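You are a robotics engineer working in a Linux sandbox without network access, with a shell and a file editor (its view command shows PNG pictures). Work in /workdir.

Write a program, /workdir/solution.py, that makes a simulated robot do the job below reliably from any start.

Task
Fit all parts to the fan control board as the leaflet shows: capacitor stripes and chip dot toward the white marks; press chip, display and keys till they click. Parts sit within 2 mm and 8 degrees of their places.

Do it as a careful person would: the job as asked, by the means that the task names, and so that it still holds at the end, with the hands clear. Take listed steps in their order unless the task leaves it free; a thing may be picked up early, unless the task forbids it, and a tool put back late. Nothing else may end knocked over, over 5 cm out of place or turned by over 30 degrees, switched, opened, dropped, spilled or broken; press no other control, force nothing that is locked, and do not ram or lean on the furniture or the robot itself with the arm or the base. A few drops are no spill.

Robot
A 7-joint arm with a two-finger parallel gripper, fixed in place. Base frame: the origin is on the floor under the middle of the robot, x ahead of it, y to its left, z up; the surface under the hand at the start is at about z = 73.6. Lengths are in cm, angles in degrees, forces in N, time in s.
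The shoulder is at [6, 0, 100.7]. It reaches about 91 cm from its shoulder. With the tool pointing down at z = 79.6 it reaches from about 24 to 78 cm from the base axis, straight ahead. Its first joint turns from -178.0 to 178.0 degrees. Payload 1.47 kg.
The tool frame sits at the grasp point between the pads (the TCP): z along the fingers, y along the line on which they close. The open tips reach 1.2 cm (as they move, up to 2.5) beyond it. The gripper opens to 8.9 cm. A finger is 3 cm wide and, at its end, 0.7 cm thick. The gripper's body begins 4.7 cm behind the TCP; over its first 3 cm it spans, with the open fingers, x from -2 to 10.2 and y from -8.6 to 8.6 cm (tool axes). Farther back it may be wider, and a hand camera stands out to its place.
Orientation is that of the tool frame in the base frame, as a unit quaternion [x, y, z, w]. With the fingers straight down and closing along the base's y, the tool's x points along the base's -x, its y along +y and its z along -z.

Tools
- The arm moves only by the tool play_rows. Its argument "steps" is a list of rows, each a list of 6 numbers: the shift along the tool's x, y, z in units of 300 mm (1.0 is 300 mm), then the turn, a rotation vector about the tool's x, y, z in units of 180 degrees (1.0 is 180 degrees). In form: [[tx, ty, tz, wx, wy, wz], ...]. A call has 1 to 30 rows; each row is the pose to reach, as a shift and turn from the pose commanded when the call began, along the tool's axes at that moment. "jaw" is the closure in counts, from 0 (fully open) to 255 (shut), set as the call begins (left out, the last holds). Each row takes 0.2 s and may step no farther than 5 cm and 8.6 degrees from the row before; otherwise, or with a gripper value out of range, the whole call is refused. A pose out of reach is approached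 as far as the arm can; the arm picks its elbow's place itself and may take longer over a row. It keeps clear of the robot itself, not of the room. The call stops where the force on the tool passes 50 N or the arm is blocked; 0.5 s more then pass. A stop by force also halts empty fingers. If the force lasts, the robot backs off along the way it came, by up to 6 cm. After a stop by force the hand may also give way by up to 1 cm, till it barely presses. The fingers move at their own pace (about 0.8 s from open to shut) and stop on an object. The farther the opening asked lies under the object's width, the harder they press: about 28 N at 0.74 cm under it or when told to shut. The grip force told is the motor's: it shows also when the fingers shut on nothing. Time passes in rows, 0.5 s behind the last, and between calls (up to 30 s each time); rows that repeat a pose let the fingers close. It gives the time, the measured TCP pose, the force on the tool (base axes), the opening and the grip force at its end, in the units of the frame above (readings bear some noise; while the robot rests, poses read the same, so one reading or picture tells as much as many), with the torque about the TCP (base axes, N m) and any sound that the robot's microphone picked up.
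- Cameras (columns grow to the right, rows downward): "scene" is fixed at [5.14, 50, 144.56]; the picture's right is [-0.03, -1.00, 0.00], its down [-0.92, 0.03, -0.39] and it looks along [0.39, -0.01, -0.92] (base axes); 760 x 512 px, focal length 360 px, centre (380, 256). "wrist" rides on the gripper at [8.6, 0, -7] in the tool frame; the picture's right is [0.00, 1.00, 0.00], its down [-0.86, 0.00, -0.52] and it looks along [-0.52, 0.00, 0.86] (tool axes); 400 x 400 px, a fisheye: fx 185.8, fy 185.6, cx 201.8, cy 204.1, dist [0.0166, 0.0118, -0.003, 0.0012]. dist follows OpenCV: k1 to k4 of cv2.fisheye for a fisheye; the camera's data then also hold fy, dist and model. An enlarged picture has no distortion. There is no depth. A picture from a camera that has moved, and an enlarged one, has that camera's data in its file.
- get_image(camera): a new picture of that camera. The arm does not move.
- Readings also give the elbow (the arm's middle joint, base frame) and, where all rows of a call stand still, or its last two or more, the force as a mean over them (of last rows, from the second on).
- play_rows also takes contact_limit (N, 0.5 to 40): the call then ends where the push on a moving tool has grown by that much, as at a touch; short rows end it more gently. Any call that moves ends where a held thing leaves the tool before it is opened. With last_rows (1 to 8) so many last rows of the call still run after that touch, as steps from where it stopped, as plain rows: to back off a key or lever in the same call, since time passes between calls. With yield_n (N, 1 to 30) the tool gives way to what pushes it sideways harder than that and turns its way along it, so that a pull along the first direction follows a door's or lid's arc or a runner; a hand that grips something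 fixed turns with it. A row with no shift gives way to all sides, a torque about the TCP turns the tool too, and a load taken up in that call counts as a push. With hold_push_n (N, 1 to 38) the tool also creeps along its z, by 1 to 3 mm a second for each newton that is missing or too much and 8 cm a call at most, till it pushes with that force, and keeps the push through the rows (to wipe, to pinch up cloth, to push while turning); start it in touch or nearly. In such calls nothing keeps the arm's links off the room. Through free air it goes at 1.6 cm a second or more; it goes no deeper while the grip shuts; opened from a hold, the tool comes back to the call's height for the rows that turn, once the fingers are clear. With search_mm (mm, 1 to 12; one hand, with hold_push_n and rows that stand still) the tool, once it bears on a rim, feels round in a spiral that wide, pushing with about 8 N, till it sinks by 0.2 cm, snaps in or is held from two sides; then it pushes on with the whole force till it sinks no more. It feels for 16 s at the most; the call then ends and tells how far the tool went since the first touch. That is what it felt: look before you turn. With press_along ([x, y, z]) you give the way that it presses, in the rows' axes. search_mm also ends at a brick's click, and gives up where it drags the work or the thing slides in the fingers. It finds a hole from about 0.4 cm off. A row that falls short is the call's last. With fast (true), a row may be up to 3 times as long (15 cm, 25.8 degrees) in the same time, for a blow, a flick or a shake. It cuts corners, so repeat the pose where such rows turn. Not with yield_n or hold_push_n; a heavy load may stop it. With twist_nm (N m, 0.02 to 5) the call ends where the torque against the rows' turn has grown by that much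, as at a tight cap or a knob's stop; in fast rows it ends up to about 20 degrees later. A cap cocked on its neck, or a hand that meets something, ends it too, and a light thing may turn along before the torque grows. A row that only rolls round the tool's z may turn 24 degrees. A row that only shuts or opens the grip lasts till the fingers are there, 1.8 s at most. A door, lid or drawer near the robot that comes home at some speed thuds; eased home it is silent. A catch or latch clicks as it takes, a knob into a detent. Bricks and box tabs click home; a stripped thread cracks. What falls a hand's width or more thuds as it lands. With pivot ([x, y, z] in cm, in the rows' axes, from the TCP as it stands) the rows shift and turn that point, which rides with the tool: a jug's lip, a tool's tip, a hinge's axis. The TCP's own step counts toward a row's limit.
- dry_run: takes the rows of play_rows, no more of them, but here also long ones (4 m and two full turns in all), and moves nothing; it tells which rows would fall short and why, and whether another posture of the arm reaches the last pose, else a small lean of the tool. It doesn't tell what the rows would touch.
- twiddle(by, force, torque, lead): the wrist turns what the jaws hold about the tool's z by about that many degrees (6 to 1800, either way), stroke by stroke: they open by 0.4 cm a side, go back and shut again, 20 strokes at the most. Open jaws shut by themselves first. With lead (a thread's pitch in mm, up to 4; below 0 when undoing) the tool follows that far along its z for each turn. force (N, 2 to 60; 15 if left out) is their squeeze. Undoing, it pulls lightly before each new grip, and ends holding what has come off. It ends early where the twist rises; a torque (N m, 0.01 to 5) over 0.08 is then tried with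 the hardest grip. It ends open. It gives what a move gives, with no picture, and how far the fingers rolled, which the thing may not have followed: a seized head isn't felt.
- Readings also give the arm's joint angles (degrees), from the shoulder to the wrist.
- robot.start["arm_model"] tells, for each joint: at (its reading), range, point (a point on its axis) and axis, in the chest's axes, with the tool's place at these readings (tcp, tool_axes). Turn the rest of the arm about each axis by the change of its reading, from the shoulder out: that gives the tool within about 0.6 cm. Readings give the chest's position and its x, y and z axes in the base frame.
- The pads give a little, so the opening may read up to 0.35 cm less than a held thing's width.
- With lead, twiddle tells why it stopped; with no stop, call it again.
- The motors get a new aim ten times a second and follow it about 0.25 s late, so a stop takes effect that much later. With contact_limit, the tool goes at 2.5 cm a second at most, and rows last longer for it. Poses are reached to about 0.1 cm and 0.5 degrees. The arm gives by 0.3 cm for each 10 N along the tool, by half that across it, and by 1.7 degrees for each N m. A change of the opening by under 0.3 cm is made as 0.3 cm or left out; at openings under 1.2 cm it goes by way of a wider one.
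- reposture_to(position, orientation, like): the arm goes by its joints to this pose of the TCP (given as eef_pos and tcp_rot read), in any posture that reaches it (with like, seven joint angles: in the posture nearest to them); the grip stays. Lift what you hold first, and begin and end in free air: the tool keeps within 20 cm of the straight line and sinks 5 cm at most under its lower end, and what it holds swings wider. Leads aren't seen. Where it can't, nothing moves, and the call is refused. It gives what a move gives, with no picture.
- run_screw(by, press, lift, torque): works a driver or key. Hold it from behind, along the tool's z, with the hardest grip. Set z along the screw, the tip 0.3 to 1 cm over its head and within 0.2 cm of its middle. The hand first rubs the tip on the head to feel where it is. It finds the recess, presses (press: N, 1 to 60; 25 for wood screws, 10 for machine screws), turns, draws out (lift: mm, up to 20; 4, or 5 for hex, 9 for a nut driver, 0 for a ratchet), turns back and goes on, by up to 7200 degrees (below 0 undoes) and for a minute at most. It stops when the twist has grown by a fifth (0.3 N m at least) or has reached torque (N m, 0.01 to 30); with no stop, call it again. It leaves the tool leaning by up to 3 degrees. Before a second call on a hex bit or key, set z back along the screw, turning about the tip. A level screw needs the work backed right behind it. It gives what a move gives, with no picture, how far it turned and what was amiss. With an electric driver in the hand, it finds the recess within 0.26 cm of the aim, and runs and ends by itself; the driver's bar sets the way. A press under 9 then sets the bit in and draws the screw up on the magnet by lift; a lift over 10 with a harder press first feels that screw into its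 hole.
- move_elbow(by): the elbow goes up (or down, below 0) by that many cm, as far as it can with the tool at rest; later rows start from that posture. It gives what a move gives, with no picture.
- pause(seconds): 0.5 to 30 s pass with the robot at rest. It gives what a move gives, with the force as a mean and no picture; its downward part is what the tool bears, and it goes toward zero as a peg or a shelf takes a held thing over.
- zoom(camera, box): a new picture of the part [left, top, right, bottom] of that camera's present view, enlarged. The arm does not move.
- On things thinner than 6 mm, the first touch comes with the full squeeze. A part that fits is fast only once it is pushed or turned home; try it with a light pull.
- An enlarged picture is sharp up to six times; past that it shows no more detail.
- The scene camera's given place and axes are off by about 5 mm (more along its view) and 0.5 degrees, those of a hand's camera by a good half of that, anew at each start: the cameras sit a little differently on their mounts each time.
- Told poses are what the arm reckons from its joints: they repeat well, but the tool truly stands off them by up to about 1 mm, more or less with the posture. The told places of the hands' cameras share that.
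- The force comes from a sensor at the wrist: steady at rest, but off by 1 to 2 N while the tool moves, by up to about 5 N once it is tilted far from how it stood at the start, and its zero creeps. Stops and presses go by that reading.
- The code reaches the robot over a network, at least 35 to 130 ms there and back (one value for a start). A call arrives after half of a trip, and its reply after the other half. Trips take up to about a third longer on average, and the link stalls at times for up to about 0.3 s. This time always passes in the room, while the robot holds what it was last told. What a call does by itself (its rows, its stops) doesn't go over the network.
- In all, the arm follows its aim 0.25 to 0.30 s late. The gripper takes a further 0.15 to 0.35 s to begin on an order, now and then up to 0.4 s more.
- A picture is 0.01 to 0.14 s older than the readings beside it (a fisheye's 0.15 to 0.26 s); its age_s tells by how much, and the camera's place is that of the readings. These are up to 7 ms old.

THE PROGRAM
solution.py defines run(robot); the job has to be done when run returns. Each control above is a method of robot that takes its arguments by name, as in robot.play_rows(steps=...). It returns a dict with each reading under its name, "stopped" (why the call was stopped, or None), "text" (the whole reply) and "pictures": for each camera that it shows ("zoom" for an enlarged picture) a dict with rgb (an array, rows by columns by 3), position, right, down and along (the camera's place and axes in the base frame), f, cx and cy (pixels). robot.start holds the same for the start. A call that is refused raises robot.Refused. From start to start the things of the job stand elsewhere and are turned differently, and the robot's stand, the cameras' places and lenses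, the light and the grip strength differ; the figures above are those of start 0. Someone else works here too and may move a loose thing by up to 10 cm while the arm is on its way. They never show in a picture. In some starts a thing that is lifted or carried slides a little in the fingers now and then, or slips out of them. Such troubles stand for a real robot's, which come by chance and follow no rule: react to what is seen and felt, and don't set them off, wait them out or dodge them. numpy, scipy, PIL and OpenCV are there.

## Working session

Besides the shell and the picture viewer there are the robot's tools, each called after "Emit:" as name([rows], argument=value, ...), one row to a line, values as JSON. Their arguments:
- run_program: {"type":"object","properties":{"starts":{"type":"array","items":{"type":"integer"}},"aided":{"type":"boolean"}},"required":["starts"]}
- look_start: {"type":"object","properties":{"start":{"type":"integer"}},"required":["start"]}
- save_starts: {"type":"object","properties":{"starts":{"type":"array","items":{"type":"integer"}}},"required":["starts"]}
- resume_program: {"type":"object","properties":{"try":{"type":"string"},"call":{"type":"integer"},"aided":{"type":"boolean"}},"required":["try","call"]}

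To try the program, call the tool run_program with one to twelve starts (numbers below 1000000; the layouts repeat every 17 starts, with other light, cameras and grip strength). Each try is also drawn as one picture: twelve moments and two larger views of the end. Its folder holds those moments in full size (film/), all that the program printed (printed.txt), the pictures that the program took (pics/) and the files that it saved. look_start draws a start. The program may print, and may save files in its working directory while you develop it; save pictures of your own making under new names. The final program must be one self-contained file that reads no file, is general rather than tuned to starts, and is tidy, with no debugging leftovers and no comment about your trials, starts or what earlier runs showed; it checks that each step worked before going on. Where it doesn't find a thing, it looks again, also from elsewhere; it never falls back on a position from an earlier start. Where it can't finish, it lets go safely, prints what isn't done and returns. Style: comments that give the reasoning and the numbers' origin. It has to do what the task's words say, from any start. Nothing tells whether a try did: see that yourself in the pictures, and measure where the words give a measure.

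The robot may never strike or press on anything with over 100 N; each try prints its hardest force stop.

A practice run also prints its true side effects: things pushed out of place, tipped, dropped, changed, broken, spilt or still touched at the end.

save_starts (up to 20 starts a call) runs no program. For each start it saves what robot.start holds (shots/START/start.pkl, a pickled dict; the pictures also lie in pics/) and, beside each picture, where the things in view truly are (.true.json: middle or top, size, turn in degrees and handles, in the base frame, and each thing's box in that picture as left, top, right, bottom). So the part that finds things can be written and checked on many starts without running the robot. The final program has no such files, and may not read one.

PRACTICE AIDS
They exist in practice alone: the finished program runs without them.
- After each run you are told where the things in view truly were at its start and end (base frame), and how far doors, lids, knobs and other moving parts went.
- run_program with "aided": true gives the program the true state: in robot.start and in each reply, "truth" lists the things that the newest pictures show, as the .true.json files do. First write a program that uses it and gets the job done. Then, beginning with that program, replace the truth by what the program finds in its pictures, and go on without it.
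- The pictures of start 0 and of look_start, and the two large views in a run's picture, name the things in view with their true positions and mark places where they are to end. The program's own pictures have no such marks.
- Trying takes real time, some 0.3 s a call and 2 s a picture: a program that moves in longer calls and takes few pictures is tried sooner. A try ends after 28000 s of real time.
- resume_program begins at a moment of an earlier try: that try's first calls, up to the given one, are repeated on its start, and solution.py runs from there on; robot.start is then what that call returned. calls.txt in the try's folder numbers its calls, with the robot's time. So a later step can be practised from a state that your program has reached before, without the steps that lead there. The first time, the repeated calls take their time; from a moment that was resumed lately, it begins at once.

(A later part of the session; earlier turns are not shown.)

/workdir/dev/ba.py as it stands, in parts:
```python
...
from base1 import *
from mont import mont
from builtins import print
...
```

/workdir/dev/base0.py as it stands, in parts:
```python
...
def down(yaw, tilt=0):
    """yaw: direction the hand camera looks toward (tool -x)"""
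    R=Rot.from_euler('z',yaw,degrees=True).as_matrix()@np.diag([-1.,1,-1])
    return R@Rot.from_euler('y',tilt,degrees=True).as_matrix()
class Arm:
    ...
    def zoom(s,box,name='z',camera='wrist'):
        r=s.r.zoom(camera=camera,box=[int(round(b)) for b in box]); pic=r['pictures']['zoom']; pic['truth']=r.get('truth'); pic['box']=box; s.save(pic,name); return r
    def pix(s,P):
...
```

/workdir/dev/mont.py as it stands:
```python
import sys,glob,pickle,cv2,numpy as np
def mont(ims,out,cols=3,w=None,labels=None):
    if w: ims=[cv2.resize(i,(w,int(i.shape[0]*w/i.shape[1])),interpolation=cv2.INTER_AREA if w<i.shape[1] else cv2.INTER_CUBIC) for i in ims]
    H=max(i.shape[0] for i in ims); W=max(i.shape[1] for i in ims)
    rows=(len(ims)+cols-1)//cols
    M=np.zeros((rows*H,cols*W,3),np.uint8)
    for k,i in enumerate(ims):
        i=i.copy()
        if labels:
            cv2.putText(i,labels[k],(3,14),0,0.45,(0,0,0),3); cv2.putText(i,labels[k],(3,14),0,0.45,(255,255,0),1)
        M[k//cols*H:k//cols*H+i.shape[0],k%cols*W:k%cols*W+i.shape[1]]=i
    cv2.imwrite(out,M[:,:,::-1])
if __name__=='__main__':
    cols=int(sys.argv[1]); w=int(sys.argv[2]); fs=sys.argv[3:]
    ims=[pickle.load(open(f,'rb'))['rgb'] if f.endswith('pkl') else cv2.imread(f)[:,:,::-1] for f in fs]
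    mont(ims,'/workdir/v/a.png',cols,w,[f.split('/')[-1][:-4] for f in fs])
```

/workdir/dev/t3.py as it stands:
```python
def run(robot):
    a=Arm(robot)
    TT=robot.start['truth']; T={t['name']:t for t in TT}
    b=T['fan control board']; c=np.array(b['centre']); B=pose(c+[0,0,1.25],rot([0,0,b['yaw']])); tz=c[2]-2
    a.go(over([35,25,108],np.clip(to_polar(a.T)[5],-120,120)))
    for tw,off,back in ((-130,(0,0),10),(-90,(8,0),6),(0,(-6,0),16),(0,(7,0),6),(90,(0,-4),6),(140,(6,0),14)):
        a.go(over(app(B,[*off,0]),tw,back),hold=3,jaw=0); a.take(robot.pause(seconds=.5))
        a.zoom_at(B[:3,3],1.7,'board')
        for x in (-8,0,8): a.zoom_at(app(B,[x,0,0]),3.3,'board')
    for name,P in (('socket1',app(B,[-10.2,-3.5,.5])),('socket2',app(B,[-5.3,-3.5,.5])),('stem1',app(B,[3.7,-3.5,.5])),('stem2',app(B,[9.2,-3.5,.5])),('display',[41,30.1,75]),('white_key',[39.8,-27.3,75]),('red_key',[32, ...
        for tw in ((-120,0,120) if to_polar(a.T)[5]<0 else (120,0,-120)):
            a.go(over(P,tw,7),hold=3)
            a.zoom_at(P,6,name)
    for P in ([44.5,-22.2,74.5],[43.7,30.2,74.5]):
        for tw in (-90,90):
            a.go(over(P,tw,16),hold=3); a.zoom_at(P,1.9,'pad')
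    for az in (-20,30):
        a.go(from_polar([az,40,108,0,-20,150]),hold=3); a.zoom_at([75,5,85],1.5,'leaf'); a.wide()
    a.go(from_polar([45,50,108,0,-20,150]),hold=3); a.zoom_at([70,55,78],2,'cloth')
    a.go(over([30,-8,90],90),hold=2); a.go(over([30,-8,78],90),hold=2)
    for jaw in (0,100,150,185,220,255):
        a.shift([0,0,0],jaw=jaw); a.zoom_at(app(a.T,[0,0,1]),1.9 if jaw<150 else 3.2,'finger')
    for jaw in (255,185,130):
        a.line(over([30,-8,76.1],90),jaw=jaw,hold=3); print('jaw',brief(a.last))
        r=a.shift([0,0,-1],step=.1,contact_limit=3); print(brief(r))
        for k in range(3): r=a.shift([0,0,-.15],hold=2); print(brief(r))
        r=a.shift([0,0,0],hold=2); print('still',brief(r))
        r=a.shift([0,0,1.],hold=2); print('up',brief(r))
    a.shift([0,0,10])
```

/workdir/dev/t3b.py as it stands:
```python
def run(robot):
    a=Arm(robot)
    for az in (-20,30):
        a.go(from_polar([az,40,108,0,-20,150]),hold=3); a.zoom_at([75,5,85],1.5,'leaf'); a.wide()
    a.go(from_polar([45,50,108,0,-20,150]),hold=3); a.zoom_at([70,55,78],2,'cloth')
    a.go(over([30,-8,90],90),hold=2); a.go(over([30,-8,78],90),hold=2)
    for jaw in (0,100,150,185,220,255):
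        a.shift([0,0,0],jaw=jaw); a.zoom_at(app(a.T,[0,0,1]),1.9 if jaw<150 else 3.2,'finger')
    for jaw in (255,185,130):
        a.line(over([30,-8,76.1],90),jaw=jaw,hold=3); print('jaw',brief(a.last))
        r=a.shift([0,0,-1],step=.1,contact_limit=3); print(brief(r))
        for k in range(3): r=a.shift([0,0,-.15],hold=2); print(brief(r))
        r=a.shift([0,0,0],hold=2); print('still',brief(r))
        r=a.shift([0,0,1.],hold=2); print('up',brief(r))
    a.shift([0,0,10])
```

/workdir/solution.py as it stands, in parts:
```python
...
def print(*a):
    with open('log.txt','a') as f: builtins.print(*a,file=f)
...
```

View /workdir/v/b.png

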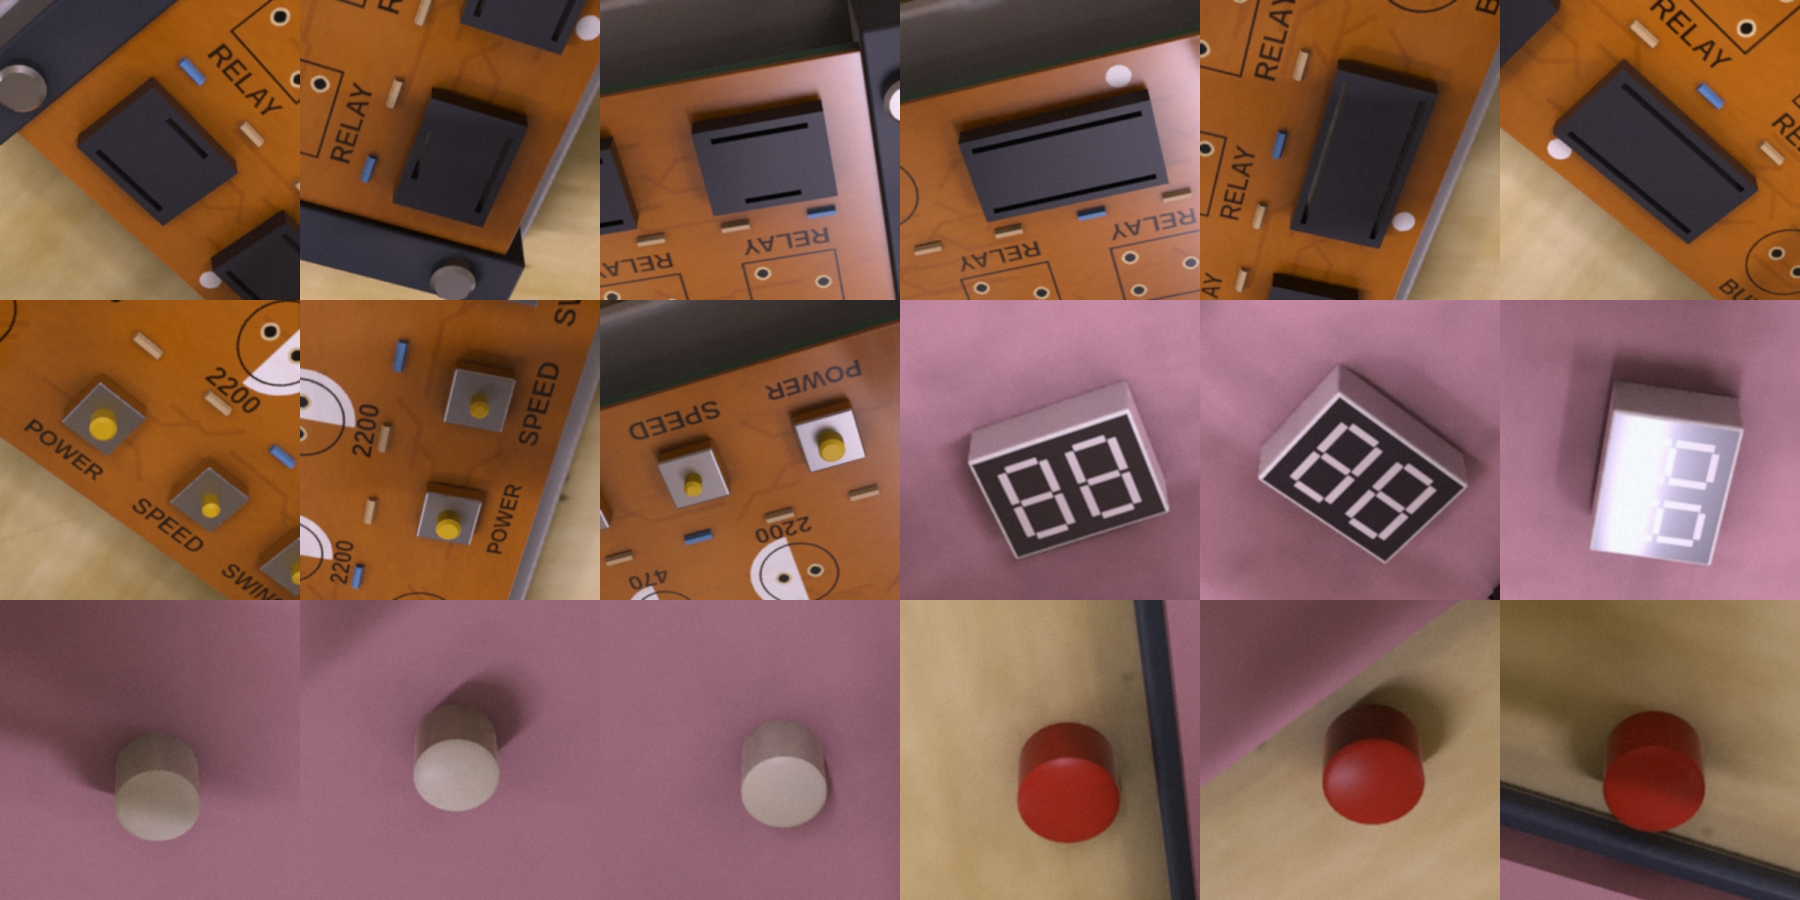

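```bash
cd /workdir; cat log.txt | cut -c1-900; rm -f log.txt; sed -i 's/^from mont import mont/from mont import mont\nfrom builtins import print/' dev/ba.py
sed -i 's/box=\[int(round(b)) for b in box\]/box=[int(np.clip(round(b),0,m)) for b,m in zip(box,[400]*4 if camera=="wrist" else [760,512]*2)]/' dev/base1.py
python3 - <<'E'
s=open('dev/t3.py').read()
i=s.index("    TT=robot"); j=s.index("    for az in (-20,30)")
open('dev/t3b.py','w').write(s[:i]+s[j:])
E
cat dev/base1.py dev/t3b.py > solution.py
```

```text
[12, 17, 7, 0, 20, 9, 19, 22, 2, 19, 27, 9, 12, 13, 10, 15, 20, 10]
0 0.03 rms 0.06902556658241768 X [-0.245  0.984 -2.091 -0.08   0.184  0.251] B [ 0.    -0.     2.535  0.088 -0.064  0.   ]
0.5 0.001 rms 0.12458401466365643 X [-0.285  1.484 -2.936 -0.095  0.258  0.223] B [ 0.    -0.     3.548  0.059 -0.007 -0.   ]
0.5 0.03 rms 0.05400897534706235 X [-0.26   0.75  -1.706 -0.045  0.183  0.208] B [-0.    -0.     2.093  0.078 -0.048  0.   ]
[[ 0.004  0.003 -0.002 -0.001 -0.001  0.005]
 [-0.003  0.005 -0.012 -0.007  0.003 -0.015]
 [ 0.014  0.004 -0.003  0.007  0.011  0.039]
 [-0.003 -0.004  0.007 -0.001 -0.017  0.003]
 [-0.011 -0.016 -0.006  0.007  0.001 -0.023]
 [-0.001  0.007  0.017 -0.006  0.002 -0.005]]
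[(-1.55, -3.52, 8), (-0.8, -3.52, 8), (-10.91, 0.12, 5), (-9.61, -0.39, 7), (-9.61, 0.61, 7), (-7.41, 0.11, 9), (-6.11, -0.4, 8), (-6.11, 0.6, 8), (-3.91, 0.09, 11), (-2.62, -0.41, 9), (-2.61, 0.58, 10), (-0.04, -0.12, 9), (3.46, -0.14, 12), (6.86, 0.05, 7), (9.96, 0.03, 4), (-11.01, 3.72, 6), (-10.24, 3.72, 6), (-9.48, 3.71, 7), (-7.37, 3.7, 6), (-5.13, 3.69, 7), (-3.02, 3.68, 9), (-2.28, 3.68, 9), (0.35, 2.77, 8), (0.85, 4.57, 9), (1.85, 4.56, 10), (2.34, 2.76, 12), (4.95, 3.65, 10), (6.74, 3.65, 9), (8.87, 3.64, 8), (11.61, 3.62, 5)]
cam [ 2.06100697  3.29864095 20.9606043 ]
```

Emit:
resume_program(try="006_start9", call=87)

```text
start 9: the program ran to its end; ended at 150 s after 44 calls; force stops 0; side effects: none; picture: runs/007_start9/film.png
truly, at the start (base frame, cm): fan control board middle [40.6, 5.9, 75.1], turned -9.0 degrees; round buzzer middle [34.8, 48.3, 73.8], turned -86.0 degrees; terminal strip middle [40.9, 35.4, 75.0], turned -89.0 degrees; blue relay middle [46.3, 35.5, 75.0], turned -89.0 degrees; blue relay middle [46.4, 30.2, 75.0], turned -89.0 degrees; blue relay middle [46.5, 24.9, 75.0], turned -89.0 degrees; small purple capacitor middle [47.4, -22.2, 75.2], turned 91.0 degrees; small purple capacitor middle [47.5, -27.5, 75.2], turned -89.0 degrees; tall brown capacitor middle [31.1, -37.5, 73.9], turned 45.0 degrees; tall brown capacitor middle [47.3, -16.9, 75.5], turned 91.0 degrees; yellow filter capacitor middle [44.9, 46.4, 73.6], turned -61.0 degrees; copper choke middle [36.9, 39.9, 73.8], turned -14.0 degrees; finned board cooler middle [40.8, -36.7, 73.9], turned -150.0 degrees; grey motor capacitor middle [59.1, -19.1, 73.8], turned -47.0 degrees; small transformer middle [57.0, 44.8, 74.7], turned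 -145.0 degrees; long chip middle [41.1, 24.8, 74.5], turned -89.0 degrees
truly, at the end (base frame, cm): fan control board middle [40.6, 5.9, 75.1], turned -9.0 degrees; round buzzer middle [34.8, 48.3, 73.8], turned -86.0 degrees; terminal strip middle [40.9, 35.4, 75.0], turned -89.0 degrees; blue relay middle [46.3, 35.5, 75.0], turned -89.0 degrees; blue relay middle [46.4, 30.2, 75.0], turned -89.0 degrees; blue relay middle [46.5, 24.9, 75.0], turned -89.0 degrees; small purple capacitor middle [47.4, -22.2, 75.2], turned 91.0 degrees; small purple capacitor middle [47.5, -27.5, 75.2], turned -89.0 degrees; tall brown capacitor middle [47.3, -16.9, 75.5], turned 91.0 degrees; yellow filter capacitor middle [44.9, 46.4, 73.6], turned -61.0 degrees; copper choke middle [36.9, 39.9, 73.8], turned -14.0 degrees; finned board cooler middle [40.8, -36.7, 73.9], turned -150.0 degrees; grey motor capacitor middle [59.1, -19.1, 73.8], turned -47.0 degrees; small transformer middle [57.0, 44.8, 74.7], turned -145.0 degrees; long chip middle [41.1, 24.8, 74.5], turned -89.0 degrees; two-digit display middle [41.0, 30.1, 74.7], turned -89.0 degrees
```

```bash
cd /workdir; R=$(ls -d runs/* | tail -1); echo $R; cut -c1-260 $R/log.txt; python3 dev/mont.py 6 300 $R/*.pkl
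```

```text
runs/007_start9
jaw {'stopped': None, 'clock': 117.9, 'eef_pos': [30.0, -8.04, 76.12], 'wrist_force': [0.1, -0.4, 0.1], 'mean force': [0.24, -0.59, -0.02], 'moment': [0.07, 0.02, 0.0], 'width': 0.0, 'grip_force': 22.4}
STOP stopped in row 7: the force on the tool changed by as much as was asked; the commanded pose now lies on the row's line, as far along as the tool got
{'stopped': "stopped in row 7: the force on the tool changed by as much as was asked; the commanded pose now lies on the row's line, as far along as the tool got", 'clock': 120.0, 'eef_pos': [30.05, -8.08, 75.54], 'wrist_force': [0.1, -0.6, 0.1], 'moment': [0.
{'stopped': None, 'clock': 121.3, 'eef_pos': [30.07, -8.09, 75.54], 'wrist_force': [-0.4, -0.5, 3.2], 'mean force': [-0.47, -0.43, 3.0], 'moment': [0.12, 0.03, 0.01], 'width': 0.0, 'grip_force': 22.7}
{'stopped': None, 'clock': 122.5, 'eef_pos': [30.07, -8.09, 75.53], 'wrist_force': [-2.9, 0.4, 9.8], 'mean force': [-2.93, 0.33, 9.8], 'moment': [0.15, 0.1, 0.02], 'width': 0.0, 'grip_force': 22.1}
{'stopped': None, 'clock': 123.8, 'eef_pos': [30.07, -8.09, 75.53], 'wrist_force': [-4.1, 0.9, 13.4], 'mean force': [-4.04, 0.73, 13.03], 'moment': [0.14, 0.13, 0.01], 'width': 0.0, 'grip_force': 21.9}
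still {'stopped': None, 'clock': 125.0, 'eef_pos': [30.07, -8.09, 75.53], 'wrist_force': [-4.0, 0.7, 13.1], 'mean force': [-4.05, 0.75, 13.1], 'moment': [0.17, 0.12, 0.01], 'width': 0.0, 'grip_force': 22.7}
up {'stopped': None, 'clock': 126.3, 'eef_pos': [30.0, -8.04, 76.11], 'wrist_force': [-0.1, -0.7, 0.4], 'mean force': [-0.2, -0.62, 0.32], 'moment': [0.11, -0.01, -0.01], 'width': 0.0, 'grip_force': 22.7}
jaw {'stopped': None, 'clock': 127.8, 'eef_pos': [30.07, -7.98, 76.11], 'wrist_force': [0.1, -0.5, 0.2], 'mean force': [-0.05, -0.52, 0.16], 'moment': [0.08, 0.01, 0.0], 'width': 2.41, 'grip_force': 0.0}
STOP stopped in row 7: the force on the tool changed by as much as was asked; the commanded pose now lies on the row's line, as far along as the tool got
{'stopped': "stopped in row 7: the force on the tool changed by as much as was asked; the commanded pose now lies on the row's line, as far along as the tool got", 'clock': 129.7, 'eef_pos': [30.05, -7.97, 75.64], 'wrist_force': [0.1, -0.6, 1.0], 'moment': [0.
{'stopped': None, 'clock': 131.0, 'eef_pos': [30.06, -7.98, 75.63], 'wrist_force': [-0.6, -0.1, 3.2], 'mean force': [-0.58, -0.11, 3.16], 'moment': [0.04, 0.01, 0.0], 'width': 2.35, 'grip_force': 0.0}
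{'stopped': None, 'clock': 132.3, 'eef_pos': [30.11, -8.01, 75.62], 'wrist_force': [-2.5, 0.4, 9.4], 'mean force': [-2.45, 0.46, 9.36], 'moment': [0.08, 0.12, 0.0], 'width': 2.45, 'grip_force': 1.4}
{'stopped': None, 'clock': 133.5, 'eef_pos': [30.12, -8.02, 75.61], 'wrist_force': [-3.7, 0.8, 12.9], 'mean force': [-3.66, 0.84, 12.81], 'moment': [0.1, 0.19, -0.01], 'width': 2.48, 'grip_force': 2.4}
still {'stopped': None, 'clock': 134.8, 'eef_pos': [30.12, -8.02, 75.61], 'wrist_force': [-3.8, 0.9, 12.9], 'mean force': [-3.7, 0.86, 12.79], 'moment': [0.1, 0.17, -0.01], 'width': 2.48, 'grip_force': 2.5}
up {'stopped': None, 'clock': 136.0, 'eef_pos': [29.99, -8.05, 76.17], 'wrist_force': [-0.2, -0.6, 0.0], 'mean force': [-0.34, -0.58, 0.19], 'moment': [0.08, -0.03, -0.01], 'width': 2.41, 'grip_force': 0.0}
jaw {'stopped': None, 'clock': 137.4, 'eef_pos': [30.06, -8.0, 76.19], 'wrist_force': [-0.2, -0.7, 0.3], 'mean force': [-0.2, -0.59, 0.27], 'moment': [0.11, -0.02, 0.01], 'width': 4.39, 'grip_force': 0.0}
STOP stopped in row 9: the force on the tool changed by as much as was asked; the commanded pose now lies on the row's line, as far along as the tool got
{'stopped': "stopped in row 9: the force on the tool changed by as much as was asked; the commanded pose now lies on the row's line, as far along as the tool got", 'clock': 139.8, 'eef_pos': [30.11, -8.0, 75.51], 'wrist_force': [0.2, -0.5, 0.6], 'moment': [0.1
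{'stopped': None, 'clock': 141.1, 'eef_pos': [30.13, -8.01, 75.5], 'wrist_force': [-0.3, -0.6, 2.9], 'mean force': [-0.35, -0.57, 2.95], 'moment': [0.14, 0.07, 0.01], 'width': 4.39, 'grip_force': 0.4}
{'stopped': None, 'clock': 143.1, 'eef_pos': [30.13, -7.97, 75.5], 'wrist_force': [-0.7, -0.1, 8.0], 'mean force': [-1.37, -1.18, 8.5], 'moment': [0.13, 0.08, -0.03], 'width': 4.39, 'grip_force': 0.1}
{'stopped': None, 'clock': 145.1, 'eef_pos': [30.2, -7.97, 75.5], 'wrist_force': [-2.4, 1.1, 15.8], 'mean force': [-2.57, 0.43, 13.21], 'moment': [0.22, 0.25, -0.05], 'width': 4.28, 'grip_force': 5.8}
still {'stopped': None, 'clock': 147.1, 'eef_pos': [30.19, -7.98, 75.5], 'wrist_force': [-0.4, 0.9, 13.1], 'mean force': [-1.49, 0.67, 13.28], 'moment': [0.14, 0.19, -0.02], 'width': 4.35, 'grip_force': 0.0}
up {'stopped': None, 'clock': 148.9, 'eef_pos': [29.98, -7.99, 76.08], 'wrist_force': [0.1, -0.6, -0.1], 'mean force': [-0.02, -0.62, 0.01], 'moment': [0.09, 0.01, -0.01], 'width': 4.39, 'grip_force': 0.1}
```

View /workdir/v/a.png

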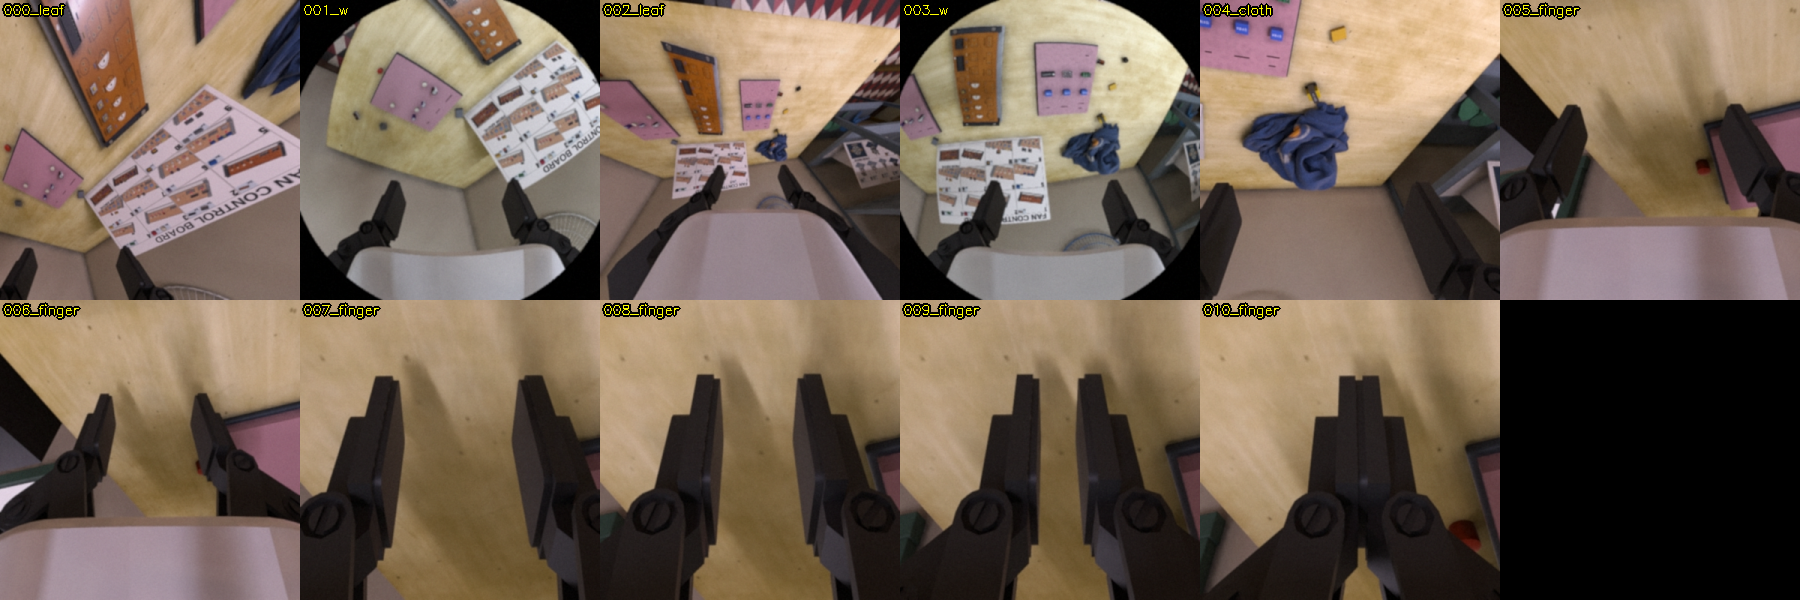

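```bash
cd /workdir; mkdir -p src
cat > src/10_geometry.py <<'E'


# ---------------------------------------------------------------------------
# Geometry. Lengths are cm, angles degrees, poses 4 x 4 matrices.
# ---------------------------------------------------------------------------

inv, norm = np.linalg.inv, np.linalg.norm
UP = np.array([0.0, 0.0, 1.0])


def rot(vector):
    return cv2.Rodrigues(np.radians(np.array(vector, float)))[0]


def rotvec(matrix):
    return Rotation.from_matrix(matrix[:3, :3]).as_rotvec(degrees=True)


def pose(place=(0, 0, 0), axes=np.eye(3)):
    T = np.eye(4)
    T[:3, :3], T[:3, 3] = axes[:3, :3], place
    return T


def spin(angle):
    return pose(axes=rot(UP * angle))


def apply(T, points):
    return np.asarray(points, float) @ T[:3, :3].T + T[:3, 3]


def unit(v):
    return v / np.maximum(norm(v, axis=-1, keepdims=True), 1e-9)


def heading(v):
    return np.degrees(np.arctan2(v[1], v[0]))


def angle_between(a, b):
    return np.degrees(np.arccos(np.clip(unit(a) @ unit(b), -1, 1)))


def swing(a, b):
    """The shortest turn, as a rotation vector, that takes direction a to b."""
    return unit(np.cross(a, b)) * angle_between(a, b)


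def ring(angles):
    a = np.radians(angles)
    return np.stack([np.cos(a), np.sin(a), np.zeros_like(a)], -1)


def grid(*axes):
    return np.stack(np.meshgrid(*axes, indexing="ij"), -1).reshape(-1, len(axes))


def spaced(half, pitch):
    """Middles of equal cells, about one pitch long, that fill -half..half."""
    n = max(1, round(2 * half / pitch))
    return ((np.arange(n) + 0.5) / n * 2 - 1) * half


Solid = namedtuple("Solid", "centre half round colour")


def box(length, width, low, high, colour=None, x=0.0, y=0.0):
    return Solid(np.array([x, y, (low + high) / 2]),
                 np.array([length, width, high - low]) / 2, False, colour)


def drum(diameter, low, high, colour=None, x=0.0, y=0.0):
    return box(diameter, diameter, low, high, colour, x, y)._replace(round=True)


class Bodies:
    """Placed boxes and drums, for clearances and for lines of sight."""

    def __init__(self, placed):
        """placed: pairs of a pose and the solids that ride on it."""
        rows = [(inv(T @ pose(s.centre)), s) for T, solids in placed for s in solids]
        self.count = len(rows)
        self.frames = np.array([T[:3] for T, _ in rows], np.float32).reshape(-1, 3, 4)
        self.half = np.array([s.half for _, s in rows], np.float32).reshape(-1, 3, 1)
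        self.round = np.array([s.round for _, s in rows], bool)

    def local(self, points):
        """The points in each solid's frame: solids x 3 x points."""
        return self.frames[:, :, :3] @ np.asarray(points, np.float32).T + self.frames[:, :, 3:]

    def distances(self, points):
        """Signed distances: solids x points."""
        p = self.local(points)
        r = self.round
        p[r, 0], p[r, 1] = np.hypot(p[r, 0], p[r, 1]), 0
        out = np.abs(p) - self.half
        return norm(np.maximum(out, 0), axis=1) + np.minimum(out.max(1), 0)

    def distance(self, points):
        return self.distances(points).min(0, initial=99.0)

    def entries(self, eye, points, grow=0.0):
        """Where the lines from the eye (0) to the points (1) enter each solid."""
        start = self.local([eye])
        way = self.local(points) - start + 1e-7
        half = self.half + grow
        a, b = (-half - start) / way, (half - start) / way
        enter, leave = np.minimum(a, b), np.maximum(a, b)
        r = self.round
        if r.any():
            s, w = start[r, :2], way[r, :2]
            speed = (w * w).sum(1, keepdims=True)
            nearest = -(s * w).sum(1, keepdims=True) / speed
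            room = half[r, :1] ** 2 - ((s + nearest * w) ** 2).sum(1, keepdims=True)
            span = np.sign(room) * np.sqrt(np.abs(room) / speed)
            enter[r, :2], leave[r, :2] = nearest - span, nearest + span
        enter, leave = enter.max(1), leave.min(1)
        return np.where((enter < leave) & (enter > 0), enter, np.inf)

    def hide(self, eye, points, grow=0.0):
        return (self.entries(eye, points, grow) < 1).any(0)
E
cat > src/30_view.py <<'E'


# ---------------------------------------------------------------------------
# Pictures
# ---------------------------------------------------------------------------

def camera_pose(picture):
    u, _, v = np.linalg.svd(np.array([picture[k] for k in ("right", "down", "along")]).T)
    return pose(picture["position"], u @ v)


def to_pixels(lens, p):
    """Camera-frame points to array indices (the told centres count from the corner)."""
    if lens.get("model") == "fisheye":
        radius = np.hypot(p[..., 0], p[..., 1]) + 1e-9
        angle = np.arctan2(radius, p[..., 2])
        gain = angle * np.polyval([*lens["dist"][::-1], 1], angle ** 2) / radius
    else:
        gain = 1 / np.maximum(p[..., 2], 1e-3)
    return (p[..., :2] * gain[..., None] * [lens["f"], lens.get("fy", lens["f"])]
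            + [lens["cx"] - 0.5, lens["cy"] - 0.5])


def sample(image, pixels):
    """Bilinear samples at a two-dimensional array of pixel places."""
    return cv2.remap(image, pixels.astype(np.float32), None, cv2.INTER_LINEAR,
                     borderMode=cv2.BORDER_REPLICATE)


def blur(image, sigma):
    return cv2.GaussianBlur(image, (0, 0), sigma)


def tones(rgb):
    """Log brightness, log red/green and log blue/green: shade changes only the first."""
    r, g, b = np.moveaxis(np.log(np.asarray(rgb, np.float32) + 12), -1, 0)
    return np.stack([(r + g + b) / 3, r - g, b - g], -1)


class View:
    """A white-balanced picture, its camera, and the hand that blocks part of it."""

    # Brightness and two colour differences; the latter weigh more, as shadows lack them.
    OPPONENT = np.array([[0.33, 0.34, 0.33], [1.0, -1.0, 0.0], [-0.4, -0.4, 0.8]], np.float32)

    def __init__(self, rgb, lens, camera, hand, valid=None):
        self.rgb, self.lens, self.hand = rgb, lens, hand
        self.valid = np.ones(rgb.shape[:2], bool) if valid is None else valid
        self.set_camera(camera)

    def set_camera(self, camera):
        self.camera, self.eye, self.inverse = camera, camera[:3, 3], inv(camera)

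    def project(self, points):
        return to_pixels(self.lens, apply(self.inverse, points))

    def on_plane(self, pixels, height):
        """Where the rays of an undistorted picture meet a level plane."""
        flat = (np.asarray(pixels) + 0.5 - [self.lens["cx"], self.lens["cy"]]) / self.lens["f"]
        rays = flat @ self.camera[:3, :2].T + self.camera[:3, 2]
        return self.eye + rays * (height - self.eye[2]) / rays[..., 2:]

    def scale(self, point):
        """Pixels per cm at a point."""
        return self.lens["f"] / max(apply(self.inverse, point)[2], 1.0)

    def shows(self, points, others=None):
        """Which points lie in the picture, clear of the hand and of other bodies."""
        rows, columns = self.valid.shape
        u, v = np.round(np.clip(self.project(points), -1, 9999)).astype(int).T
        seen = (u > 1) & (v > 1) & (u < columns - 2) & (v < rows - 2)
        seen[seen] = self.valid[v[seen], u[seen]]
        for bodies, grow in ((self.hand, 0.0), (others, -0.04)):
            if bodies is not None and bodies.count and seen.any():
                seen[seen] = ~bodies.hide(self.eye, points[seen], grow)
        return seen

    def from_above(self, centre, half, scale):
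        """The same picture as if the camera had looked straight down.

        A square of the level plane through the centre fills it at the given pixels
        per cm, so a thing that slides on that plane only shifts in the picture.
        """
        n = 2 * round(half * scale) + 1
        offset = (self.eye - centre) * scale
        lens = {"f": offset[2], "cx": n / 2 + offset[0], "cy": n / 2 - offset[1]}
        flat = View(np.zeros((n, n, 3)), lens, pose(self.eye, rot([180, 0, 0])), None)
        points = flat.on_plane(grid(range(n), range(n))[:, ::-1], centre[2])
        shrink = self.lens["f"] / norm(self.eye - centre) / scale
        source = blur(self.rgb, 0.4 * shrink) if shrink > 1.3 else self.rgb
        flat.rgb = sample(source, self.project(points).reshape(n, n, 2))
        coarse = points.reshape(n, n, 3)[1::3, 1::3]
        seen = self.shows(coarse.reshape(-1, 3)).reshape(coarse.shape[:2]).astype(np.uint8)
        flat.valid = cv2.erode(cv2.resize(seen, (n, n)), np.ones((5, 5))) > 0
        return flat

    @cached_property
    def slopes(self):
        """Entries xx, xy and yy of the colour gradient's outer product."""
        image = blur(self.rgb @ self.OPPONENT.T, 0.8)
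        dx, dy = (cv2.Scharr(image, cv2.CV_32F, *way, scale=1 / 32) for way in ((1, 0), (0, 1)))
        return np.stack([(dx * dx).sum(2), (dx * dy).sum(2), (dy * dy).sum(2)], -1)

    @cached_property
    def grain(self):
        """The gradient that noise and plain texture give."""
        strength = np.sqrt(self.slopes[..., 0] + self.slopes[..., 2])[self.valid]
        return max(np.percentile(strength, 40), 0.4) if strength.size else 1.0

    def slope_across(self, pixels, normals):
        """Gradient along each row's normal, less what belongs to edges that run otherwise."""
        xx, xy, yy = np.moveaxis(sample(self.slopes, pixels), -1, 0)
        nx, ny = normals.T[:, :, None]
        across = np.maximum(xx * nx * nx + 2 * xy * nx * ny + yy * ny * ny, 0)
        return np.sqrt(across) * (across / (xx + yy + 1e-6)) ** 2
E
cat > dev/common.py <<'E'
import sys,glob,pickle,time,os,json
sys.path.insert(0,'/workdir/dev')
from mont import mont
import numpy as np, cv2
from collections import namedtuple
from functools import cached_property, lru_cache
from itertools import product
from scipy import ndimage
from scipy.optimize import least_squares
from scipy.spatial.transform import Rotation
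np.set_printoptions(precision=3,suppress=True,linewidth=160)
for _f in sorted(glob.glob('/workdir/src/*.py')): exec(compile(open(_f).read(),_f,'exec'))
def load(f): return pickle.load(open(f,'rb'))
E
python3 - <<'E'
import sys; sys.path.insert(0,'dev')
from common import *
for run in ('005_start9','005_start14','006_start9'):
    M=[inv(p['T'])@camera_pose(p) for p in map(load,sorted(glob.glob(f'runs/{run}/*.pkl'))[5:70])]
    t=np.array([m[:3,3] for m in M]); r=np.array([m[:3,2] for m in M]); print(t.mean(0),t.std(0),r.mean(0)*10,r.std(0), np.mean([m[:3,0] for m in M],0)*10)
E
```

```text
[ 8.612 -0.014 -7.016] [0.016 0.017 0.015] [-5.174 -0.005  8.557] [0.001 0.001 0.   ] [-0.007 10.     0.001]
[ 8.614 -0.019 -7.023] [0.014 0.018 0.016] [-5.171 -0.001  8.559] [0.001 0.001 0.001] [-0.005 10.    -0.002]
[ 8.607 -0.017 -7.025] [0.016 0.015 0.017] [-5.169 -0.003  8.561] [0.001 0.001 0.   ] [-0.007 10.    -0.001]
```

```bash
cd /workdir; cat > src/20_models.py <<'E'


# ---------------------------------------------------------------------------
# Shapes. All sizes were measured in calibrated close-up pictures. A part's frame
# lies in the middle of the face that it sits on, z up, pins below; x runs along the
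# board (toward the white marks) when the part is fitted.
# ---------------------------------------------------------------------------

PIN_LENGTH, PIN_RADIUS = 0.48, 0.045
EDGE_PITCH = 0.13


class Shape:
    """Boxes and drums with marks on them, and the edges that these show a camera."""

    def __init__(self, name, solids, pins=(), discs=(), lines=(), stripe=0, label=None,
                 period=180, pitch=EDGE_PITCH, hull=None):
        """pins: x, y. discs: x, radius (on top). lines: pairs of points.
        stripe: half angle of a stripe on the +x side. label: print on the top.
        period: the turn about z after which the part fits again (0: any turn).
        hull: the solids that fingers meet, where simpler than those seen.
        """
        self.name, self.solids, self.pitch = name, solids, pitch
        self.stripe, self.label, self.period = stripe, label, period
        self.pins = [drum(2 * PIN_RADIUS, -PIN_LENGTH, 0, None, x, y) for x, y in pins]
        self.round = solids[0].round
        self.half = np.max([np.abs(s.centre[:2]) + s.half[:2] for s in solids], 0)
        self.height = max(s.centre[2] + s.half[2] for s in solids)
        self.foot = min(s.centre[2] - s.half[2] for s in solids + self.pins)
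        self.middle = UP * self.height / 2
        self.radius = np.hypot(self.half[0] if self.round else norm(self.half),
                               self.height / 2 - self.foot)
        self.hull = hull or solids
        self.bodies = Bodies([(pose(), solids)])
        edges = [self.real_edges(s) for s in solids]
        for x, radius in discs:
            out = ring(spaced(180, np.degrees(pitch / radius)))
            edges.append((out * radius + [x, 0, self.height], np.cross(UP, out)))
        edges += [self.line(a, b) for a, b in lines]
        self.points, self.tangents = (np.vstack(e) for e in zip(*edges))

    def line(self, a, b, pitch=None):
        a, b = np.array(a, float), np.array(b, float)
        steps = spaced(norm(b - a) / 2, pitch or self.pitch)[:, None]
        return (a + b) / 2 + steps * unit(b - a), np.ones_like(steps) * unit(b - a)

    def real_edges(self, solid):
        """Points and tangents on a solid's edges, save those buried or flush in its like."""
        rows = []
        if solid.round:
            out = ring(spaced(180, np.degrees(self.pitch / solid.half[0])))
            rows = [((n + side * UP) * solid.half, n, side * UP) for n in out for side in (-1, 1)]
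        else:
            for k, s, t in product(range(3), (-1, 1), (-1, 1)):
                along, n, m = np.roll(np.eye(3), -k, 0) * [[1], [s], [t]]
                rows += [((n + m) * solid.half + along * d, n, m)
                         for d in spaced(solid.half[k], self.pitch)]
        points, n, m = (np.array(column) for column in zip(*rows))
        points = points + solid.centre
        colours = np.array([str(s.colour) for s in self.solids])
        around = []
        for s, t in ((1, 1), (1, -1), (-1, 1)):
            d = self.bodies.distances(points + 0.01 * (s * n + t * m))
            around.append(np.where(d.min(0) < 0, colours[d.argmin(0)], ""))
        filled = (np.array(around) != "").sum(0)
        flush = (filled == 1) & (np.array(around) == str(solid.colour)).any(0)
        keep = (filled < 3) & ~flush
        return points[keep], np.cross(n, m)[keep]

    def limbs(self, solid, eye, pitch=None, short=0.0):
        """The two lines along which a drum's side turns away from the eye."""
        toward = (eye - solid.centre)[:2]
        off = np.degrees(np.arccos(min(1.0, solid.half[0] / (norm(toward) + 1e-9))))
        sides = solid.centre + ring(heading(toward) + np.array([-off, off])) * solid.half[0]
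        return [self.line(p - UP * (solid.half[2] - short), p + UP * solid.half[2], pitch)
                for p in sides]

    def marks(self, eye):
        """The edges that tell a round part's roll: its pins and its stripe."""
        edges = [e for pin in self.pins for e in self.limbs(pin, eye, 0.07, short=0.1)]
        if self.stripe:
            for p in ring(np.array([-self.stripe, self.stripe])) * self.half[0]:
                top = p + UP * self.height
                edges.append(self.line(top - 0.28 * p, top, 0.05))
                if angle_between(p, (eye - p) * [1, 1, 0]) < 70:
                    edges.append(self.line(p + 0.3 * UP, top - 0.1 * UP))
        return edges

    def edges(self, X, eye, marks_only=False):
        """Points and tangents (base frame) of the edges that the part shows at pose X."""
        eye = apply(inv(X), eye)
        edges = self.marks(eye)
        if not marks_only:
            edges.append((self.points, self.tangents))
            edges += [e for s in self.solids if s.round for e in self.limbs(s, eye)]
        points, tangents = (np.vstack(e) for e in zip(*edges))
        seen = ~self.bodies.hide(eye, points, -0.012)
        return apply(X, points[seen]), tangents[seen] @ X[:3, :3].T

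    @cached_property
    def skin(self):
        """Points spread over the faces, and the name of the colour at each."""
        points, colours = [], []
        for s in self.solids:
            if s.colour:
                found = surface(s, 2.6 * self.pitch, rim=False)
                points.append(found)
                colours += [s.colour] * len(found)
        points, colours = np.vstack(points), np.array(colours)
        plain = np.ones(len(points), bool)
        if self.stripe:
            plain = (np.abs(heading(points.T)) > self.stripe + 10) & (points[:, 2] < self.height)
        return points[plain], colours[plain]


def surface(solid, pitch, rim=True):
    """Points over a solid's faces; with rim, its edges and corners are among them."""
    def steps(half):
        if rim:
            return np.linspace(-half, half, int(np.ceil(2 * half / pitch)) + 1)
        return spaced(half, pitch)

    x, y, z = solid.half
    ends = grid(steps(x), steps(y), (-z, z))
    if solid.round:
        around = ring(spaced(180, np.degrees(pitch / x))) * x
        faces = [ends[norm(ends[:, :2], axis=1) < 0.85 * x]] + [around + UP * h for h in steps(z)]
    else:
        faces = [ends, grid((-x, x), steps(y), steps(z)), grid(steps(x), (-y, y), steps(z))]
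    return np.unique(np.vstack(faces).round(4), axis=0) + solid.centre


def pair(spacing):
    return [(-spacing / 2, 0), (spacing / 2, 0)]
E
cat > src/40_fit.py <<'E'


# ---------------------------------------------------------------------------
# Fitting shapes to pictures
# ---------------------------------------------------------------------------

def trace_edges(view, points, tangents, reach):
    """Look across each expected edge for a real one, mostly within reach (cm).

    Gives the normals in the picture, the offsets along them in pixels, and how
    clear each edge is (0 to 1).
    """
    pixels = view.project(points)
    normals = unit(view.project(points + 0.01 * tangents) - pixels) @ [[0, 1], [-1, 0]]
    sigma = max(reach * view.scale(points[0]), 1.0)
    steps = np.arange(-np.ceil(2.5 * sigma), np.ceil(2.5 * sigma) + 1)
    slope = view.slope_across(pixels[:, None] + steps[:, None] * normals[:, None], normals)
    clear = slope ** 2 / (slope ** 2 + (2.5 * view.grain) ** 2)
    peak = (slope[:, 1:-1] >= slope[:, :-2]) & (slope[:, 1:-1] > slope[:, 2:])
    best = (peak * (clear * np.exp(-0.5 * (steps / sigma) ** 2))[:, 1:-1]).argmax(1)
    rows = np.arange(len(points))
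    a, b, c = (slope[rows, best + k] for k in range(3))
    offsets = steps[best + 1] + np.clip((c - a) / (2 * (2 * b - a - c) + 1e-6), -0.5, 0.5)
    return normals, offsets, clear[rows, best + 1] * peak[rows, best], sigma


def seen_edges(shape, X, views, others, marks_only=False):
    for view in views:
        points, tangents = shape.edges(X, view.eye, marks_only)
        seen = view.shows(points, others)
        if seen.sum() > 2:
            yield view, points[seen], tangents[seen]


def edge_support(shape, X, views, others=None, marks_only=False):
    """For each edge point that should be visible: how well the pictures bear it out."""
    found = [np.zeros(0)]
    for view, points, tangents in seen_edges(shape, X, views, others, marks_only):
        _, offsets, clear, sigma = trace_edges(view, points, tangents, 0.27 * shape.pitch)
        found.append(clear * np.exp(-0.5 * (offsets / sigma) ** 2))
    return np.concatenate(found)


def refine(shape, X, views, slack, axes=np.eye(3), others=None, reach=0.1):
    """Pull a pose onto the edges in the pictures.

    slack: how far the pose may plausibly be off, as three shifts and three turns
    about the given axes. A round part may also roll freely about its own axis.
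    """
    slack = np.r_[slack[:3], np.radians(slack[3:]), 0.2 if shape.round and shape.period else 1e-6]
    total = np.zeros(7)
    for reach in np.geomspace(reach, 0.2 * shape.pitch, 7):
        middle = apply(X, shape.middle)
        rows = []
        for view, points, tangents in seen_edges(shape, X, views, others):
            normals, offsets, clear, sigma = trace_edges(view, points, tangents, reach)
            moved = view.project(points + 0.01 * np.eye(3)[:, None]) - view.project(points)
            push = (moved * normals).sum(2).T / 0.01
            lever = np.cross(points - middle, push)
            rows.append(np.c_[np.c_[push @ axes, lever @ axes, lever @ X[:3, 2], offsets] / sigma,
                              clear])
        if not rows:
            break
        rows = np.vstack(rows)
        slopes, offsets, clear = rows[:, :7], rows[:, 7], rows[:, 8]
        step = np.zeros(7)
        for _ in range(4):
            weighted = slopes.T * clear / (1 + 2 * (offsets - slopes @ step) ** 2)
            step = np.linalg.solve(weighted @ slopes + np.diag(slack ** -2.0),
                                   weighted @ offsets - total / slack ** 2)
        total += step
        X = (pose(middle + axes @ step[:3], rot(np.degrees(axes @ step[3:6]))) @ pose(-middle)
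             @ X @ spin(np.degrees(step[6])))
    return X
E
cat > dev/cal0.py <<'E'
from common import *
MOUNT=pose([8.61,-0.017,-7.02],np.array([[0,1,0],unit(np.array([-.856,0,-.517])),unit(np.array([-.517,0,.856]))]).T)
H=[(-1.58,-3.6),(-.82,-3.6)]+[(x+a,b) for x in(-10.3,-6.8,-3.3) for a,b in((-.65,0),(.65,.5),(.65,-.5))]+[(-.075,-.2),(3.425,-.2),(6.85,0),(9.95,0)]+[(-10.3+k*.762,3.6) for k in(-1,0,1)]+[(c+s*d/2,3.6) for c,d in((-6.3,2.25),(-2.7,.75),(5.8,1.8),(10.2,2.75)) for s in(-1,1)]+[(.3,2.7),(2.3,2.7),(.8,4.5),(1.8,4.5)]
H=np.c_[H,np.zeros(len(H))]
def mk(p,X=np.eye(4)): return View(p['rgb'].astype(np.float32),p,camera_pose(p)@X,None)
def holes(v,B):
    s=40; f=v.from_above(B[:3,3],14,s); g=np.ascontiguousarray(f.rgb[...,1])
    y,x=np.mgrid[-11:12,-11:12]/s; r=np.hypot(x,y); t=cv2.GaussianBlur(np.where(r<.12,0,np.where(r<.19,1,.45)).astype(np.float32),(0,0),1.2)
    m=cv2.matchTemplate(g,t,cv2.TM_CCOEFF_NORMED); out=[]
    for i,j in zip(*np.nonzero((m==ndimage.maximum_filter(m,9))&(m>.7)&f.valid[11:-11,11:-11])):
        if not(0<i<m.shape[0]-1 and 0<j<m.shape[1]-1): continue
        dx=(m[i,j+1]-m[i,j-1])/(2*(2*m[i,j]-m[i,j+1]-m[i,j-1])); dy=(m[i+1,j]-m[i-1,j])/(2*(2*m[i,j]-m[i+1,j]-m[i-1,j]))
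        out.append(f.on_plane([j+11+dx,i+11+dy],B[2,3]))
    return np.array(out).reshape(-1,3)
if __name__=='__main__':
  for name,runs in (('9',['005_start9','006_start9']),('14',['005_start14'])):
    ps=[load(f) for run in runs for f in sorted(glob.glob(f'runs/{run}/*_board.pkl')) if 'cooler' not in f]
    b=ps[0]['truth'][0]; B0=pose(np.array(b['centre'])+[0,0,1.25],rot([0,0,b['yaw']]))
    ps=[p for k,p in enumerate(ps) if k%4]; obs=[]
    for p in ps:
        v=mk(p); h=holes(v,B0)
        if len(h)<4: continue
        d=(h[:,None]-apply(B0,H)).reshape(-1,3); d=d[norm(d,axis=1)<1]
        sh=max(d,key=lambda e:(norm(d-e,axis=1)<.15).sum()); e=norm(h[:,None]-sh-apply(B0,H),axis=2); ok=e.min(1)<.2
        obs.append((p,v.project(h[ok]),e.argmin(1)[ok]))
    def un(x): return pose(x[:3],rot(x[3:6])),B0@pose(x[6:9],rot(x[9:12]))
    def res(x):
        X,B=un(x); return np.concatenate([(to_pixels(p,apply(inv(camera_pose(p)@X)@B,H[i]))-u).ravel() for p,u,i in obs])
    r=least_squares(res,np.zeros(12),loss='soft_l1',f_scale=.5); print(r.x,np.std(r.fun)); X,B=un(r.x)
    pickle.dump((X,B),open(f'dev/cal{name}.pk','wb'))
    E=[[] for h in H]
    for p,u,i in obs:
        d=apply(inv(B),mk(p,X).on_plane(u,B[2,3]))-H[i]; d-=np.median(d,0)
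        for k,e in zip(i,d): E[k].append(e[:2])
    print([(H[k,:2],np.mean(e,0)) for k,e in enumerate(E) if norm(np.mean(e,0))>.008])
E
cd dev; sed -i "s#glob.glob(f'runs#glob.glob(f'/workdir/runs#" cal0.py; python3 cal0.py; python3 - <<'E'
from cal0 import *
X,B=load('cal9.pk')
for f in sorted(glob.glob('../runs/00[567]_start9/*.pkl')):
    p=load(f)
    if 'hand' in f: continue
    v=mk(p,X); P=np.array([[46.4,28,74.5],[44.5,-27.3,74.5],apply(B,[1.28,-.2,0]),[37,-37,73.1]])
    s=v.shows(P)
    if s.any() and ('board' not in f or f[-11] in '5'): print(f[-24:],[(k,tones(sample(blur(v.rgb,1),v.project(P[k:k+1])[None]))[0,0].round(2).tolist()) for k in range(4) if s[k] and 0] or ' '.join(f'{k}{tones(sample(blur(v.rgb,1),v.project(P[k:k+1])[None]))[0,0].round(2)}' for k in range(4) if s[k]))
E
```

```text
[-0.319 -0.319 -0.01  -0.137  0.366  0.134  0.028  0.06   0.043  0.045 -0.01  -0.109] 0.7188964740671112Traceback (most recent call last):
  File "/workdir/dev/cal0.py", line 30, in <module>
    pickle.dump((X,B),open(f'dev/cal{name}.pk','wb'))
                      ~~~~^^^^^^^^^^^^^^^^^^^^^^^^^^
FileNotFoundError: [Errno 2] No such file or directory: 'dev/cal9.pk'
Traceback (most recent call last):
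  File "<stdin>", line 2, in <module>
  File "/workdir/dev/common.py", line 13, in load
    def load(f): return pickle.load(open(f,'rb'))
                                    ~~~~^^^^^^^^
FileNotFoundError: [Errno 2] No such file or directory: 'cal9.pk'
```

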